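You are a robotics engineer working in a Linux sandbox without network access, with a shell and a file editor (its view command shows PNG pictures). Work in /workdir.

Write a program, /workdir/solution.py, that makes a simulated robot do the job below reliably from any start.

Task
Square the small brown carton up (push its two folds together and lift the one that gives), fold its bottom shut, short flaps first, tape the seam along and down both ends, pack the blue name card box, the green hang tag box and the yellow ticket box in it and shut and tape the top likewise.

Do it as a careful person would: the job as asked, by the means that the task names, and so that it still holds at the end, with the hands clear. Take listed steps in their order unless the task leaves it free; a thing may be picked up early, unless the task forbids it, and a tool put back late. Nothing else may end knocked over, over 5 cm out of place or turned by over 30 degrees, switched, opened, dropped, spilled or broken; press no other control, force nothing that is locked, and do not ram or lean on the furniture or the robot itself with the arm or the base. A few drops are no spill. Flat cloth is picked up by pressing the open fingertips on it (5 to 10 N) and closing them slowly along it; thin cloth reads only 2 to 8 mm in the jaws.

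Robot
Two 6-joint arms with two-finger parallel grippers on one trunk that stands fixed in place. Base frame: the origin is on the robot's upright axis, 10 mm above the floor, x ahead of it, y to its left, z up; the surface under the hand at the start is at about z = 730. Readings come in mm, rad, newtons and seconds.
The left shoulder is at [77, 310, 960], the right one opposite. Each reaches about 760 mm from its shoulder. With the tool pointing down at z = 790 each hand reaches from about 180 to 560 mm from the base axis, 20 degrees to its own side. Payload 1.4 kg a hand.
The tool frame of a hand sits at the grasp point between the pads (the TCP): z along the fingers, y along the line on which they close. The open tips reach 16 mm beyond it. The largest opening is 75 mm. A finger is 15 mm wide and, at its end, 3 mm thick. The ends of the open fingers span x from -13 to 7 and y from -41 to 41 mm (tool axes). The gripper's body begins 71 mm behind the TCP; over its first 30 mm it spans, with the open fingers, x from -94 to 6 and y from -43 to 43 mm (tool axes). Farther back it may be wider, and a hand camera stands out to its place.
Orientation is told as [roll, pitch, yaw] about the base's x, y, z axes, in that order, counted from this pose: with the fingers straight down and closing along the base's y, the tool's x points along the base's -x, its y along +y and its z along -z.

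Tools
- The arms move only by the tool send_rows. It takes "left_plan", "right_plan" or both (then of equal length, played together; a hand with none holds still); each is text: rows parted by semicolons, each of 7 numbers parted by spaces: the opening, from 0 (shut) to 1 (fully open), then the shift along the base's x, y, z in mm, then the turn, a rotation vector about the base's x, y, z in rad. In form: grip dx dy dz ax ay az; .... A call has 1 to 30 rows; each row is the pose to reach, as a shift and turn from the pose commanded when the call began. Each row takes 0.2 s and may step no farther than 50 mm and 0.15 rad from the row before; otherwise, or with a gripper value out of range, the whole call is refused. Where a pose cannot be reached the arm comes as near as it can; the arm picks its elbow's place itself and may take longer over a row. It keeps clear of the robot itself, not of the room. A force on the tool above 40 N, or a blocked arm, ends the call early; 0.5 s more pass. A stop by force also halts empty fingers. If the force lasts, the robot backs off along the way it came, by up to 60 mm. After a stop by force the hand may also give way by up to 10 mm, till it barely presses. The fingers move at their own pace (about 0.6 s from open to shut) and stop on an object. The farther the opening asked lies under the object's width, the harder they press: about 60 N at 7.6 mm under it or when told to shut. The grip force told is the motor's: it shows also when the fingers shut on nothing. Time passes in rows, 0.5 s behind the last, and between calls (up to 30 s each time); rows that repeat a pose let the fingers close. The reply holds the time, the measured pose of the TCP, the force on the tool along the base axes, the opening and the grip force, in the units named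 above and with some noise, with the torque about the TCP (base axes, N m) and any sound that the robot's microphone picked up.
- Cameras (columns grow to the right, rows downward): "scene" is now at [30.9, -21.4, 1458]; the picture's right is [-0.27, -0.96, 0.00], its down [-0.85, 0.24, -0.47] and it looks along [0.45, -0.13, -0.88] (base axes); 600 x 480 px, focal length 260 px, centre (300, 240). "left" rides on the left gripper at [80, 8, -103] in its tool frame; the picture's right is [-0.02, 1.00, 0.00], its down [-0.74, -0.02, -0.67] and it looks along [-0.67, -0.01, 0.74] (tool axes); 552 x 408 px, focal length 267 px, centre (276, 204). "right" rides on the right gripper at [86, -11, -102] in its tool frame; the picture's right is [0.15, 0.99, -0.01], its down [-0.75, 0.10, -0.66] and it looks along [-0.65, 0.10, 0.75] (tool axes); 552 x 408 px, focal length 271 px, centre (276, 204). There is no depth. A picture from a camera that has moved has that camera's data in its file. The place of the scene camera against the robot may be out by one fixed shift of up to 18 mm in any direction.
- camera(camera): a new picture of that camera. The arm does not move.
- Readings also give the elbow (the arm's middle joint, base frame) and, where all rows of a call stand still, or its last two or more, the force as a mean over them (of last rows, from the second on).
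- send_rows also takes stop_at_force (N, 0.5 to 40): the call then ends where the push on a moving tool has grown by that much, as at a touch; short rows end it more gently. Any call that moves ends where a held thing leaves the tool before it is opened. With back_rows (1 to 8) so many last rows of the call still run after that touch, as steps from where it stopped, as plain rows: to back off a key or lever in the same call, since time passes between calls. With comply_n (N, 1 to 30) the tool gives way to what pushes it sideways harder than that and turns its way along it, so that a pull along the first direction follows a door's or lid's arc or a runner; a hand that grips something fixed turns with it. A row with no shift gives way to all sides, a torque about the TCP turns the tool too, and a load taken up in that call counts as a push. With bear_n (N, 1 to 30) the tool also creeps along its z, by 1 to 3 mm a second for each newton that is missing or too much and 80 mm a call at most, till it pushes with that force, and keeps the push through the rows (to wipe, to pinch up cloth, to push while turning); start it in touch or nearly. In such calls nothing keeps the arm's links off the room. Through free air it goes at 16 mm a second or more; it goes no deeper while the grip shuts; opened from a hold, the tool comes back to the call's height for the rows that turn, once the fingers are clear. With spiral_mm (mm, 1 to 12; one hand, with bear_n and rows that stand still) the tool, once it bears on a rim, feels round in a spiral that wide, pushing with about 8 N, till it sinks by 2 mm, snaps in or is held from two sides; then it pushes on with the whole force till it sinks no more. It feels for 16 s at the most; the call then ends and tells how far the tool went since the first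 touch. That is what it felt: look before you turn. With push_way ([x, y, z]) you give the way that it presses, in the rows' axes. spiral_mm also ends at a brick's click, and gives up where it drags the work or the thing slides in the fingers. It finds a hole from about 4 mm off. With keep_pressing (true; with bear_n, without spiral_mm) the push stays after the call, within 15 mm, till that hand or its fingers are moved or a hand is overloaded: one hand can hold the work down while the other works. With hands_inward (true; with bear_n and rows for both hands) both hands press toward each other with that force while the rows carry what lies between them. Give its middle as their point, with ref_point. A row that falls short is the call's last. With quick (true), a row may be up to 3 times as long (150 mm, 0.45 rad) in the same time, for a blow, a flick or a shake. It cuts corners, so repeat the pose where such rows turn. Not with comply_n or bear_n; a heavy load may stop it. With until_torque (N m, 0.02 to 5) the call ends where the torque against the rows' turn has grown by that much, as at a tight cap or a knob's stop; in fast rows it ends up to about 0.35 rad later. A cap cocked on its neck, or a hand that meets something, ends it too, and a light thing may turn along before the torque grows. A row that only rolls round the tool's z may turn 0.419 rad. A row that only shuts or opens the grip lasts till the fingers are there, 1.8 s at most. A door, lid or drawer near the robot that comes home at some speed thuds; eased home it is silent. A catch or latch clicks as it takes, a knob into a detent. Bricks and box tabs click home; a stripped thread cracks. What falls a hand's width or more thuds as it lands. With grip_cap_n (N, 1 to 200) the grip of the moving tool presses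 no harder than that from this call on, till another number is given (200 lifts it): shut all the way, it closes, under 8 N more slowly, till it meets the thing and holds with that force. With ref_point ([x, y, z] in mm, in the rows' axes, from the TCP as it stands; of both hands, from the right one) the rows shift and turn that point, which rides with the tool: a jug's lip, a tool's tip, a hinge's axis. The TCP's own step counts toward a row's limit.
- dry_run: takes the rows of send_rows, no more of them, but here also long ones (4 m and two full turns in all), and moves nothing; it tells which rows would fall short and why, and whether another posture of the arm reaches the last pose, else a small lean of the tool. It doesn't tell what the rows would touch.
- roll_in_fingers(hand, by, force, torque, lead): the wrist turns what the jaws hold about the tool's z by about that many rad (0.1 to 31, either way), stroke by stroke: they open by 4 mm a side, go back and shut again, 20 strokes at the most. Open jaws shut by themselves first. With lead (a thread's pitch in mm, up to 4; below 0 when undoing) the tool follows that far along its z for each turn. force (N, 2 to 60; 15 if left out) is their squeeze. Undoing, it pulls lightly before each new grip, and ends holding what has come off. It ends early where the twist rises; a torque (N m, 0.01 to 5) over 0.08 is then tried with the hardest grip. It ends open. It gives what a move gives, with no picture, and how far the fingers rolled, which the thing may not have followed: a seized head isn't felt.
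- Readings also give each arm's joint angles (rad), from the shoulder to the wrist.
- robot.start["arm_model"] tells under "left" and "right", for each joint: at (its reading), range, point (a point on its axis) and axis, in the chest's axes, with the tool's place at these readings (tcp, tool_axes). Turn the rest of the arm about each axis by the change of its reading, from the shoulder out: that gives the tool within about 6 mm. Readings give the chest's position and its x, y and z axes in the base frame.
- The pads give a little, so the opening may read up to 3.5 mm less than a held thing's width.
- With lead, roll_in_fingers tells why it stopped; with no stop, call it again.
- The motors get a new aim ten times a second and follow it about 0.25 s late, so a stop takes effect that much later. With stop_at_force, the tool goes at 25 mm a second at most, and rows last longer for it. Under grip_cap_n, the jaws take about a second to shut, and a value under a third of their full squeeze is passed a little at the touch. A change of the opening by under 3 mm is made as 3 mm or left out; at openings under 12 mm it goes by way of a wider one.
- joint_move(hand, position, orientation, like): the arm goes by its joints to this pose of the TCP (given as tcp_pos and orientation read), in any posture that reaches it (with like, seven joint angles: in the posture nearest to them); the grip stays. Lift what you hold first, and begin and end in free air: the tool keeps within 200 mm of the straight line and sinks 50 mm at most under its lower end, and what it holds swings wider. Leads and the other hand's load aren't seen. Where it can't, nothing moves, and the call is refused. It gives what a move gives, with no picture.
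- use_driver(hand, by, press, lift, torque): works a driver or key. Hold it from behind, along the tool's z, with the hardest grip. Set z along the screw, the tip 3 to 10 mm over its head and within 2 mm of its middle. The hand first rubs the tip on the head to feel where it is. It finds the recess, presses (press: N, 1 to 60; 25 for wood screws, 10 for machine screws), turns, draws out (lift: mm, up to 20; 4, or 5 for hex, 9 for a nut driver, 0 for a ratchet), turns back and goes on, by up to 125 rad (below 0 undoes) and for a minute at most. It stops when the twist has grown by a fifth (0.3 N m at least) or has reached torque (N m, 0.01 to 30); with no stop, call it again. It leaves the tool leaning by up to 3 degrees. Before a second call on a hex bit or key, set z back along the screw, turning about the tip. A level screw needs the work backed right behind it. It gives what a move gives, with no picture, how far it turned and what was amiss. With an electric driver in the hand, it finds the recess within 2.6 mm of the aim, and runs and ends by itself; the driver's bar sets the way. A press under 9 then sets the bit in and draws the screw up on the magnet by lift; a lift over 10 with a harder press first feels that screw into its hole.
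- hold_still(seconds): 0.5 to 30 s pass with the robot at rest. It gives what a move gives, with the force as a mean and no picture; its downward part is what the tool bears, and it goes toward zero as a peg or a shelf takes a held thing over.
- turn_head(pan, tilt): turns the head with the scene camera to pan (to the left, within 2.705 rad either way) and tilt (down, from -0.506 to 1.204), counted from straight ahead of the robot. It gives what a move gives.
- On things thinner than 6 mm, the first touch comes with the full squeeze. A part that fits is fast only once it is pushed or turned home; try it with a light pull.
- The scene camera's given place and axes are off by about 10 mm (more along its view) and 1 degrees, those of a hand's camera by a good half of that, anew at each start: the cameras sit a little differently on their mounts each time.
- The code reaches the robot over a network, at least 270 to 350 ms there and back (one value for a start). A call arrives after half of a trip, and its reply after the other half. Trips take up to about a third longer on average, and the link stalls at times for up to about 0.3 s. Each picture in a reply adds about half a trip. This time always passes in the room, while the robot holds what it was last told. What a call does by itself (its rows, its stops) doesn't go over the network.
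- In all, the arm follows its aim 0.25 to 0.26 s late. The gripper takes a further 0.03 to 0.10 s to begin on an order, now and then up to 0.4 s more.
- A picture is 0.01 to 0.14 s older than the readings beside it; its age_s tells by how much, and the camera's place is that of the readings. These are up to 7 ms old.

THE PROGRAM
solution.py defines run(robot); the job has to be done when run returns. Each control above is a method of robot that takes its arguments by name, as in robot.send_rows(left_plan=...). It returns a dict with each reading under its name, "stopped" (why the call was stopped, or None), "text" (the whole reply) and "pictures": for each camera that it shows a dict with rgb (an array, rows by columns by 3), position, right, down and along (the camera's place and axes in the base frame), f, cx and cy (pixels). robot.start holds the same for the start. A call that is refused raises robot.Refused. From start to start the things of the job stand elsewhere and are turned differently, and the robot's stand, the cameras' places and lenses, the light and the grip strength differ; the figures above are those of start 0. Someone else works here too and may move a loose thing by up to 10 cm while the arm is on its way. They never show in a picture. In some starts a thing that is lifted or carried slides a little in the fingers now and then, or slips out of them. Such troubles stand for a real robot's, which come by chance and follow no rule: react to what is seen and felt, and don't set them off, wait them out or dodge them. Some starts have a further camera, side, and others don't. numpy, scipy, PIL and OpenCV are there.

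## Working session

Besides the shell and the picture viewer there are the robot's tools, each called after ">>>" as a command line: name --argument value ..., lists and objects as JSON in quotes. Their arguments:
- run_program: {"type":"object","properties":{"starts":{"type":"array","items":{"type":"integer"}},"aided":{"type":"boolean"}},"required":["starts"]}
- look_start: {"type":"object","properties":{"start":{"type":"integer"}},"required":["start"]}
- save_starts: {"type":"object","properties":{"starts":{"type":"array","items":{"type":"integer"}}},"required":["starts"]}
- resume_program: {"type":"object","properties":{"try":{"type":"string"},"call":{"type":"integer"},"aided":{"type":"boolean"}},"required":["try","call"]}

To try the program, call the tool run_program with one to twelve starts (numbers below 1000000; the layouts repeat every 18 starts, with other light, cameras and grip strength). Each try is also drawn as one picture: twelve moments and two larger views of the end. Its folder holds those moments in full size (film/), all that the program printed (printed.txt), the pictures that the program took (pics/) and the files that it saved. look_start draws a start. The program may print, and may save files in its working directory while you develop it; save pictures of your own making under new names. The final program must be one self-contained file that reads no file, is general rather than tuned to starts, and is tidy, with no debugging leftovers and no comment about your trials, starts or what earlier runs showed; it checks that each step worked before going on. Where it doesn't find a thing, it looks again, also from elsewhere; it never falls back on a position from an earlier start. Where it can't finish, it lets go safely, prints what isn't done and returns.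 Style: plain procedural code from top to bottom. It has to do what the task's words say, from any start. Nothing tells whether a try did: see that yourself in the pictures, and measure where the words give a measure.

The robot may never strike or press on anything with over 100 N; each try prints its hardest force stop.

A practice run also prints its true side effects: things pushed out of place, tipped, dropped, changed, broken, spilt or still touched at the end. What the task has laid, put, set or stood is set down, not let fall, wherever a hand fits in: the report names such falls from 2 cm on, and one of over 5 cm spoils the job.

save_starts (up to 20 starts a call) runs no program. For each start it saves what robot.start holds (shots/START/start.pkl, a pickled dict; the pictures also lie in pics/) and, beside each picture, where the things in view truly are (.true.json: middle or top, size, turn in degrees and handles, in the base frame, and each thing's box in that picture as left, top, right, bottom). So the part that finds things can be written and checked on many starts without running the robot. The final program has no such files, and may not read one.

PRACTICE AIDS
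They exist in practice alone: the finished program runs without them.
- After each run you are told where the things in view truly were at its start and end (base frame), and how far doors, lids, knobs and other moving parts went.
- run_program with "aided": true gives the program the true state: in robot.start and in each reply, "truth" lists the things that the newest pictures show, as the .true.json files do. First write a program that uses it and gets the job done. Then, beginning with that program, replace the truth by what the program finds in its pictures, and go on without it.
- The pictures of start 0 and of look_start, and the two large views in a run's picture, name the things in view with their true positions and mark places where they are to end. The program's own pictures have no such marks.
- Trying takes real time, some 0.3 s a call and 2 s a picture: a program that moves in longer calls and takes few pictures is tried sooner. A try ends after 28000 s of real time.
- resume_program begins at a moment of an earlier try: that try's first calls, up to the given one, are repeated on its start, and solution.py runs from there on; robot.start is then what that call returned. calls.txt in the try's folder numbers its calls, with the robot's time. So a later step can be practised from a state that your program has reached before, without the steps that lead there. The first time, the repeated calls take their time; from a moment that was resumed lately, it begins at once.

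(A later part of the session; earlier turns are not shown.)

View /workdir/dev/m1.png

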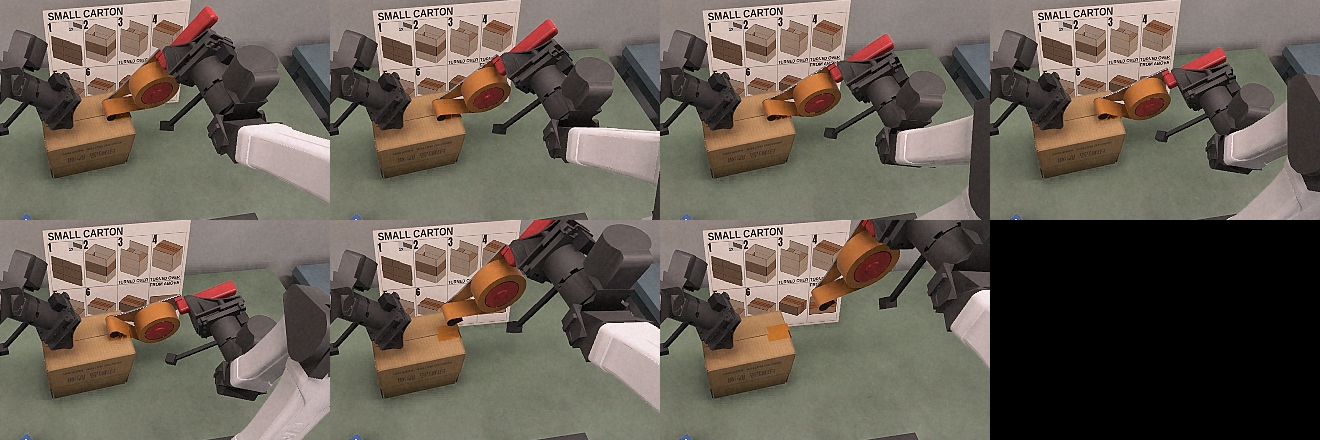

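```bash
cd /workdir && ls . src dev runs | head -150
```

```text
.:
dev
pics
runs
shots
solution.py
src
start0

dev:
aik.py
b.sh
dbg.py
dry.py
e1.py
e10.py
e11.py
e12.py
e13.py
e14.py
e15.py
e16.py
e17.py
e18.py
e19.py
e2.py
e3.py
e4.py
e5.py
e6.py
e7.py
e8.py
e9.py
fake.py
fit1.py
fit2.py
fit3.py
fit4.py
fit5.py
kin.py
m1.png
m2.png
mont.py
mot0.py
o.sh
off.py
old_turn.py
plot.py
s1.py
s2.py
s3.py
show.sh
t.sh
t1.py
t2.py
t3.py
t4.py
t5.py
t6.py
t7.py
tops.py
x_seam.py

runs:
002_start1
003_start2
004_start2
005_start2
006_start4
007_start4
008_start12
008_start30
009_start4
010_start4
011_start4
012_start4
013_start30
014_start30
015_start4
016_start10
017_start1
017_start10
017_start13
017_start14
017_start3
017_start5
018_start0
018_start4
019_start4
020_start4
021_start10
021_start4
022_start4
023_start4
024_start4
025_start4
026_start4
027_start19
027_start22
027_start23
027_start30
028_start23
029_start23
030_start22
031_start22
032_start22
033_start22
034_start22
035_start22
036_start22
037_start22
038_start22
039_start22
040_start22
041_start22
042_start22
043_start22
044_start22
045_start22

src:
a_motion.py
b_room.py
c_sight.py
d_survey.py
e_boxes.py
f_square.py
g_turn.py
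h_fold.py
i_tape.py
```

```bash
cd /workdir && cat src/a_motion.py src/b_room.py
```

```text
from types import SimpleNamespace as Record

import cv2
import numpy as np
from scipy import ndimage
from scipy.optimize import least_squares
from scipy.spatial.transform import Rotation

# Lengths are in mm, angles in rad and forces in N, in the robot's base frame.
HANDS = ("left", "right")
SIDE = {"left": 1, "right": -1}
X, Y, Z = np.eye(3)
NONE = np.zeros(3)
DEG = np.pi / 180

S = Record()  # the robot, its last readings and what is known of the room


class Failed(Exception):
    """A step did not work and could not be put right."""


# ---------------------------------------------------------------- geometry

def unit(v):
    return np.asarray(v, float) / np.linalg.norm(v)


def cross(a, b):
    return np.array([a[1] * b[2] - a[2] * b[1], a[2] * b[0] - a[0] * b[2], a[0] * b[1] - a[1] * b[0]])


def turn(vector):
    return cv2.Rodrigues(np.asarray(vector, float))[0]


def turn_vector(R):
    return Rotation.from_matrix(R).as_rotvec()


def heading(angle):
    return np.array([np.cos(angle), np.sin(angle), 0.0])


def bearing(v):
    return np.arctan2(v[1], v[0])


def wrap(angle, period=2 * np.pi):
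    return (angle + period / 2) % period - period / 2


def tool_axes(along, camera_side):
    """Tool orientation with the fingers along one direction and the camera toward another."""
    z = unit(along)
    x = unit(camera_side - z * (camera_side @ z))
    return np.column_stack([x, cross(z, x), z])


# ---------------------------------------------------------------- the arms
# Joints: azimuth, shoulder, elbow, wrist pitch, wrist side lean, roll.

LOW = np.array([-2.58, -1.535, 0.30, -1.535, -1.535, -2.059])
HIGH = np.array([2.58, 2.059, 3.054, 1.535, 1.535, 2.059])
STIFFNESS = np.array([80, 80, 80, 10, 10, 10]) * 1000.0
GEAR_GIVE = np.array([0.04, 0.04, 0.04, 0.4, 0.4, 0.4]) * DEG / 1000
FRICTION = np.array([3.7, 3.7, 3.7, 7.5, 7, 6]) / 1000
LOAD_FRICTION = np.array([0, 1.2, 1.2, 1.5, 5, 0]) / 1e6
UPPER_ARM, FOREARM, FOREARM_BEND = 264.0, np.hypot(245, 60), np.arctan2(60, 245)
TOOL_DOWN = np.diag([-1.0, 1.0, -1.0])
TIP = np.array([0.0, 0.0, 16.0])
OPEN = 75.0


def chain(hand, q):
    """TCP, tool axes, and each joint's place and axis."""
    ahead, left = heading(q[0]), heading(q[0] + np.pi / 2)
    root = np.array([60.0, 300.0 * SIDE[hand], 960.0])
    shoulder = root + 20 * ahead
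    elbow = shoulder + UPPER_ARM * (np.sin(q[1]) * ahead + np.cos(q[1]) * Z)
    slope = q[1] + q[2] - FOREARM_BEND
    wrist = elbow + FOREARM * (np.sin(slope) * ahead + np.cos(slope) * Z)
    pitch = q[1] + q[2] + q[3]
    link = np.sin(pitch) * ahead + np.cos(pitch) * Z
    under = np.cos(pitch) * ahead - np.sin(pitch) * Z
    knuckle = wrist + 74 * link
    z = np.cos(q[4]) * link + np.sin(q[4]) * left
    x = np.cos(q[5]) * under + np.sin(q[5]) * cross(z, under)
    return (knuckle + 166.2 * z + 44 * x, np.column_stack([x, cross(z, x), z]),
            np.array([root, shoulder, elbow, wrist, knuckle, knuckle]), np.array([Z, left, left, left, -under, z]))


def joints_for(hand, p, R):
    """The one posture that gives this pose. Beyond reach, the elbow angle comes out below its range."""
    z = R[:, 2]
    w = p - 166.2 * z - 44 * R[:, 0] - [60, 300 * SIDE[hand], 960]
    azimuth = bearing(w)
    ahead, left = heading(azimuth), heading(azimuth + np.pi / 2)
    pitch = wrap(np.arctan2(-z[2], z @ ahead) - 1) + 1
    r, v = w @ ahead - 20 - 74 * np.cos(pitch), w[2] + 74 * np.sin(pitch)
    d = np.clip(np.hypot(r, v), 30, UPPER_ARM + FOREARM - 0.01)
    shoulder = np.arctan2(r, v) - np.arccos((UPPER_ARM ** 2 + d * d - FOREARM ** 2) / (2 * UPPER_ARM * d))
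    elbow = np.pi + FOREARM_BEND - np.arccos((UPPER_ARM ** 2 + FOREARM ** 2 - d * d) / (2 * UPPER_ARM * FOREARM))
    under = -np.sin(pitch) * ahead - np.cos(pitch) * Z
    return np.array([azimuth, shoulder, elbow - max(0, np.hypot(r, v) - d) / 100, pitch + np.pi / 2 - shoulder - elbow,
                     np.arcsin(np.clip(z @ left, -1, 1)), np.arctan2(cross(under, R[:, 0]) @ z, under @ R[:, 0])])


def joint_margin(q):
    return np.minimum(q - LOW, HIGH - q).min()


def torques(links, force, place):
    return np.einsum("ij,ij->i", links[3], np.cross(place - links[2], force))


def own_weight(links):
    p, R, at, _ = links
    masses = ((2, 14.4, (at[1] + at[2]) / 2), (3, 9.6, (at[2] + at[3]) / 2), (4, 4.6, 0.2 * at[3] + 0.8 * at[4]),
              (6, 10.3, at[5] + 63 * R[:, 2]))
    return sum(torques(links, -weight * Z, place) * (np.arange(6) < count) for count, weight, place in masses)


def load_torques(hand, links):
    weight, place = S.arm[hand].load
    return torques(links, -weight * Z, links[0] + links[1] @ place)


def reading_error(hand, q):
    """What the true joint angles have over those that are read."""
    links = chain(hand, q)
    return S.arm[hand].offset + GEAR_GIVE * (own_weight(links) + load_torques(hand, links))


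def read_pose(hand):
    return (np.array(S.now[hand + "_tcp_pos"], float),
            Rotation.from_euler("xyz", S.now[hand + "_orientation"]).as_matrix() @ TOOL_DOWN)


def read_joints(hand):
    return joints_for(hand, *read_pose(hand))


def true_pose(hand, q=None):
    q = read_joints(hand) if q is None else q
    p, R = chain(hand, q + reading_error(hand, q))[:2]
    return p + S.arm[hand].shift, R


def where(hand, point=TIP):
    p, R = true_pose(hand)
    return p + R @ point


def aim(place, R, opening=0.0, push=NONE, point=TIP):
    """A goal for a hand: its point (tool axes) at this place, pushing with this force; opening in mm."""
    return Record(place=np.array(place, float), R=R, opening=opening, push=np.array(push, float), point=point)


def changed(goal, shift=NONE, **values):
    return Record(**{**vars(goal), "place": goal.place + shift, **values})


def posture(hand, goal):
    return joints_for(hand, goal.place - goal.R @ goal.point - S.arm[hand].shift, goal.R)


def reach_margin(hand, goals):
    return min(joint_margin(posture(hand, goal) - S.arm[hand].offset) for goal in goals)


def command_for(hand, goal):
    """The pose to command so that the soft joints come to rest at the goal and push as it says."""
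    arm = S.arm[hand]
    q = posture(hand, goal)
    links = chain(hand, q)
    q = q - reading_error(hand, q)
    arm.sense = np.clip(arm.sense + (q - arm.wanted) / 0.003, -1, 1)
    arm.wanted = q
    effort = torques(links, goal.push, goal.place) - load_torques(hand, links)
    friction = FRICTION + LOAD_FRICTION * np.abs(effort - own_weight(links))
    q = q + effort / STIFFNESS + friction * arm.sense + arm.trim
    return chain(hand, np.clip(q, LOW + 0.01, HIGH - 0.01))[:2]


def rows_for(paths):
    """For each row, every hand's opening and commanded pose; a step that is too long for one row is divided."""
    rows, last = [], {hand: S.arm[hand].command for hand in paths}
    for goals in zip(*paths.values()):
        commands = {hand: command_for(hand, goal) for hand, goal in zip(paths, goals)}
        steps = {hand: (p - last[hand][0], turn_vector(R @ last[hand][1].T)) for hand, (p, R) in commands.items()}
        count = 1 + int(max(max(np.linalg.norm(shift) / 49, np.linalg.norm(angle) / 0.145) for shift, angle in steps.values()))
        for part in np.arange(1, count + 1) / count:
            rows.append({hand: (goal.opening, last[hand][0] + part * steps[hand][0], turn(part * steps[hand][1]) @ last[hand][1])
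                         for hand, goal in zip(paths, goals)})
        last = commands
    return rows


def play(paths, **options):
    """Sends each hand through its goals, one a row. Tells whether all rows were played."""
    rows = rows_for(paths)
    for first in range(0, len(rows), 30):
        plans = {}
        for hand in paths:
            p0, R0 = S.arm[hand].command
            part = [row[hand] for row in rows[first:first + 30]]
            plans[hand + "_plan"] = ";".join(" ".join("%.5f" % v for v in (opening / OPEN, *(p - p0), *turn_vector(R @ R0.T)))
                                             for opening, p, R in part)
            S.arm[hand].command = part[-1][1:]
        S.now = S.robot.send_rows(**plans, **options)
        if S.now["stopped"] or "out of reach" in S.now["text"]:
            for hand, path in paths.items():
                take_stock(hand, path[-1])
            return False
    for hand, path in paths.items():
        S.arm[hand].goal = path[-1]
    return True


def take_stock(hand, goal):
    """At the start and after a stop, the arm is commanded to where it stands."""
    arm = S.arm[hand]
    arm.command, arm.wanted, arm.sense = read_pose(hand), read_joints(hand), np.zeros(6)
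    arm.goal = aim(where(hand, goal.point), true_pose(hand)[1], goal.opening, point=goal.point)


def between(hand, a, b, part, by_joints):
    if by_joints:
        p, R = chain(hand, (1 - part) * posture(hand, a) + part * posture(hand, b))[:2]
        place = p + S.arm[hand].shift + R @ b.point
    else:
        place = (1 - part) * (a.place + a.R @ (b.point - a.point)) + part * b.place
        R = turn(part * turn_vector(b.R @ a.R.T)) @ a.R
    return aim(place, R, b.opening, (1 - part) * a.push + part * b.push, b.point)


def rows_needed(hand, a, b, step, by_joints):
    """So many rows keep each step within step mm, and its turn and change of force in proportion."""
    goals = [between(hand, a, b, part, by_joints) for part in np.linspace(0, 1, 5)]
    need = 0
    for g, h in zip(goals, goals[1:]):
        shift = max(np.linalg.norm(h.place - g.place), np.linalg.norm(h.place - g.place - (h.R - g.R) @ b.point))
        angle = np.linalg.norm(turn_vector(h.R @ g.R.T))
        wrist = np.abs((posture(hand, h) - posture(hand, g))[3:] * [250, 180, 60]).max()
        need = max(need, max(shift / step, wrist / step, angle / 0.09) + np.linalg.norm(h.push - g.push) / 2.5)
    return max(1, int(np.ceil(4 * need)))


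def move(step=30, by_joints=False, options=None, **goals):
    """Moves one hand, or both in step, through a goal or a list of goals."""
    goals = {hand: goal if isinstance(goal, list) else [goal] for hand, goal in goals.items()}
    paths = {hand: [] for hand in goals}
    last = {hand: S.arm[hand].goal for hand in goals}
    for hand in goals if by_joints else ():
        S.arm[hand].trim = np.zeros(6)
    for stage in zip(*goals.values()):
        stage = dict(zip(goals, stage))
        count = max(rows_needed(hand, last[hand], stage[hand], step, by_joints) for hand in stage)
        for hand in stage:
            paths[hand] += [between(hand, last[hand], stage[hand], (i + 1) / count, by_joints) for i in range(count)]
        last = stage
    return play(paths, **(options or {}))


def settle(*hands, within=1.5, rounds=3):
    """In free air: trims the commands till the readings agree with the goals."""
    for _ in range(rounds):
        off = [h for h in hands if np.linalg.norm(where(h, S.arm[h].goal.point) - S.arm[h].goal.place) > within]
        if not off:
            return
        for hand in off:
            arm = S.arm[hand]
            error = arm.wanted - read_joints(hand)
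            arm.trim = np.clip(arm.trim + 0.6 * error, -0.04, 0.04)
            arm.sense = np.where(np.abs(error) > 0.002, 0.5 * (arm.sense + np.sign(error)), arm.sense)
        play({hand: [S.arm[hand].goal] for hand in off})


def wake(robot):
    S.robot, S.now = robot, robot.start
    S.arm = {hand: Record(offset=np.zeros(6), shift=NONE, trim=np.zeros(6), load=(0.0, NONE), carried=[])
             for hand in HANDS}
    for hand in HANDS:
        take_stock(hand, aim(NONE, TOOL_DOWN, min(OPEN, S.now[hand + "_width"])))


# ---------------------------------------------------------------- keeping clear

# Balls (x, y, z, radius) that cover one finger, less half the opening in y, and the gripper's body.
FINGER = np.array([[0, 1, 12, 4], [-4, 3, -5, 10], [-14, 6, -30, 18], [-12, 12, -56, 20], [-45, 8, -52, 20],
                   [-78, 6, -60, 16]], float)
GRIPPER = np.array([[-16, 22, -84, 23], [-16, -22, -84, 23], [-72, 22, -84, 23], [-72, -22, -84, 23],
                    [-44, 0, -115, 32], [-44, 0, -150, 32], [-44, 0, -185, 33]], float)


def balls(hand, q, opening):
    """The arm as balls, from the two fingertips back to the shoulder."""
    p, R, at, axes = chain(hand, q)
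    one = FINGER + [0, opening / 2, 0, 0]
    lens = S.camera[hand].place
    stalk = [np.r_[lens + part * ([-15, 0, -130] - lens), r] for part, r in ((0, 18), (0.3, 10), (0.55, 10), (0.8, 10))]
    tool = np.vstack([np.stack([one, one * [1, -1, 1, 1]], 1).reshape(-1, 4), GRIPPER, stalk])
    forearm = at[2] + 60 * turn(-(np.pi / 2 - FOREARM_BEND) * axes[1]) @ unit(at[3] - at[2])
    arm = [np.r_[at[4] + 55 * axes[4], 38], np.r_[(at[3] + at[4]) / 2 + 30 * axes[4], 35], np.r_[at[2], 55],
           np.r_[forearm, 52], np.r_[at[3], 44]]
    arm += [np.r_[place, 38] for place in np.linspace(forearm, at[3], 7)[1:-1]]
    arm += [np.r_[place, 42] for place in np.linspace(at[1], at[2], 6)]
    arm += [np.r_[at[0], 58], np.r_[at[0] - 60 * Z, 55]]
    return np.vstack([np.c_[p + tool[:, :3] @ R.T, tool[:, 3]], arm]) + np.r_[S.arm[hand].shift, 0]


def block(middle, R, size):
    return Record(middle=np.asarray(middle, float), R=R, half=np.asarray(size, float) / 2)


def distances(points, solid):
    d = np.abs((points - solid.middle) @ solid.R) - solid.half
    return np.linalg.norm(np.maximum(d, 0), axis=-1) + np.minimum(d.max(-1), 0)


def gap_to(shape, solids):
    return min([(distances(shape[:, :3], solid) - shape[:, 3]).min() for solid in solids], default=1000)


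def gap_between(a, b):
    return (np.linalg.norm(a[:, None, :3] - b[:, :3], axis=2) - a[:, None, 3] - b[:, 3]).min()


def other(hand):
    return HANDS[hand == "left"]


def shape_at(hand, goal):
    return balls(hand, posture(hand, goal), goal.opening)


def clearance(hand, q, opening, solids, other_arm):
    shape = balls(hand, q, opening)
    carried = S.arm[hand].carried
    if len(carried):
        p, R = chain(hand, q)[:2]
        shape = np.vstack([np.c_[p + S.arm[hand].shift + carried[:, :3] @ R.T, carried[:, 3]], shape])
    return min((shape[:, 2] - shape[:, 3]).min() - S.table, gap_to(shape[:-8], solids), gap_between(shape, other_arm),
               gap_between(shape[:-16], shape[-8:]))


def obstacles(*but):
    trunk = [block([0, 0, 856], np.eye(3), [340, 1000, 24]), block([0, 0, 1180], np.eye(3), [110, 110, 660])]
    return trunk + [solid for name, solids in S.things.items() if name not in but for solid in solids]


def goal_at(hand, q, opening):
    p, R = chain(hand, q)[:2]
    return aim(p + S.arm[hand].shift + R @ TIP, R, opening)


def route(hand, goal, wanted=25):
    """Postures by way of which the arm swings to the goal clear of everything known."""
    a, b = posture(hand, S.arm[hand].goal), posture(hand, goal)
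    solids, other_arm = obstacles(), shape_at(other(hand), S.arm[other(hand)].goal)
    at_ends = [clearance(hand, q, goal.opening, solids, other_arm) for q in (a, b)]

    def lack(stops, worst):
        found = 0
        for q0, q1 in zip(stops, stops[1:]):
            for q in np.linspace(q0, q1, 2 + int(np.abs((q1 - q0) * [12, 12, 10, 7, 6, 5]).max()))[1:]:
                need = min(wanted, *(gap - 3 + 40 * np.abs(q - end).max() for gap, end in zip(at_ends, (a, b))))
                found = max(found, need - clearance(hand, q, goal.opening, solids, other_arm))
                if found >= worst:
                    return found
        return found

    best, least = [], lack([a, b], 1000)
    chance = np.random.default_rng(0)
    for attempt in range(150):
        if least <= 0:
            break
        raised = np.array([0, -0.25, -0.1, 0, 0, 0]) * chance.uniform(0.3, 1.8)
        vias = [np.clip(a + part * (b - a) + raised + chance.normal(0, 0.05 + attempt / 300, 6), LOW + 0.15, HIGH - 0.15)
                for part in ([0.5] if attempt % 2 == 0 else [0.15, 0.85])]
        found = lack([a, *vias, b], least)
        if found < least:
            best, least = vias, found
    if least > wanted:
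        raise Failed(f"the {hand} arm finds no free way")
    return [goal_at(hand, q, goal.opening) for q in best] + [goal]


def travel(step=36, **goals):
    """Swings the hands to their goals, one after the other."""
    for hand, goal in goals.items():
        for attempt in range(3):
            if move(step, by_joints=True, **{hand: route(hand, goal)}):
                break
        else:
            raise Failed(f"the {hand} arm is held up on its way")


def parked(hand):
    return goal_at(hand, np.array([0.75 * SIDE[hand], -0.2, 1.75, 1.2, 0, 0]), S.arm[hand].goal.opening)


def park(*hands):
    travel(**{hand: parked(hand) for hand in hands if np.linalg.norm(where(hand) - parked(hand).place) > 25})


# ---------------------------------------------------------------- cameras

def picture_axes(picture):
    u, _, v = np.linalg.svd(np.column_stack([picture["right"], picture["down"], picture["along"]]))
    return u @ v


def learn_cameras():
    """Where each hand camera is said to sit on its tool. Each camera has an error, found by calibration."""
    S.camera = {"scene": Record(error=np.zeros(6))}
    for hand in HANDS:
        picture, (p, R) = S.now["pictures"][hand], read_pose(hand)
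        S.camera[hand] = Record(place=R.T @ (picture["position"] - p), axes=R.T @ picture_axes(picture),
                                error=np.zeros(6))


def look(name):
    picture = S.robot.camera(camera=name)["pictures"][name]
    view = Record(name=name, rgb=np.asarray(picture["rgb"], np.float32), f=picture["f"],
                  centre=np.array([picture["cx"], picture["cy"]]) - 0.5,
                  told=(np.array(picture["position"], float), picture_axes(picture)),
                  joints=read_joints(name) if name in HANDS else None,
                  arms=[balls(h, read_joints(h) + S.arm[h].offset, S.now[h + "_width"]) for h in HANDS])
    return located(view)


def located(view):
    """Gives the view its camera's place and axes by the present calibration."""
    camera = S.camera[view.name]
    if view.name in HANDS:
        p, R = true_pose(view.name, view.joints)
        place, axes = p + R @ camera.place, R @ camera.axes
    else:
        place, axes = view.told
    view.place, view.axes = place + axes @ camera.error[:3], axes @ turn(camera.error[3:])
    return view


def project(view, points):
    d = (points - view.place) @ view.axes
    return view.centre + view.f * d[..., :2] / np.maximum(d[..., 2:], 1)


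def sample(image, pixels):
    """Values of an image at a 2-D array of pixel positions."""
    return cv2.remap(image, np.ascontiguousarray(pixels, np.float32), None, cv2.INTER_LINEAR,
                     borderMode=cv2.BORDER_REPLICATE)


def viewpoints(hand, target, count, distances_=(270, 340), least_slope=42 * DEG):
    """Goals, as unlike each other as may be, from which the hand's camera looks down on the target."""
    sight = unit([-0.38, 0, 0.92])
    azimuth = bearing(target - [60, 300 * SIDE[hand], 0])
    solids, other_arm = obstacles(), shape_at(other(hand), S.arm[other(hand)].goal)
    found = []
    for pitch in np.arange(25, 120, 15) * DEG:
        for lean in np.arange(-60, 61, 20) * DEG:
            for roll in np.arange(-100, 101, 25) * DEG:
                R = chain(hand, [azimuth, 0, np.pi / 2, pitch, lean, roll])[1]
                for distance in distances_ if (R @ sight)[2] < -np.sin(least_slope) else ():
                    q = posture(hand, aim(target - distance * R @ sight, R, point=S.camera[hand].place))
                    if joint_margin(q) > 0.12 and clearance(hand, q, OPEN, solids, other_arm) > 45:
                        found.append(q)
    if not found:
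        return []
    found = np.array(found)
    chosen = [found[np.argmin(np.linalg.norm(found - found.mean(0), axis=1))]]
    while len(chosen) < min(count, len(found)):
        apart = np.linalg.norm((found[:, None] - chosen) * [1, 1, 1, 1, 1.3, 0.6], axis=2).min(1)
        chosen.append(found[apart.argmax()])
    return [goal_at(hand, q, OPEN) for q in sorted(chosen, key=lambda q: q[5] + 0.5 * q[4])]



def ease(hand, goals, solids):
    """How freely the arm passes through these goals: the less of its joints' margin (degrees) and its room (mm)."""
    worst = reach_margin(hand, goals) / DEG
    for goal in goals if worst > 0 else ():
        shape = shape_at(hand, goal)
        worst = min(worst, gap_to(shape[:-8], solids), (shape[6:, 2] - shape[6:, 3]).min() - S.table)
    return worst


def easiest(hand, plans, *touched):
    """The first plan, a list of goals, that the arm follows with ease; failing that, the least cramped one."""
    solids = obstacles(*touched)
    return max(plans, key=lambda goals: min(15, ease(hand, goals, solids)))
```

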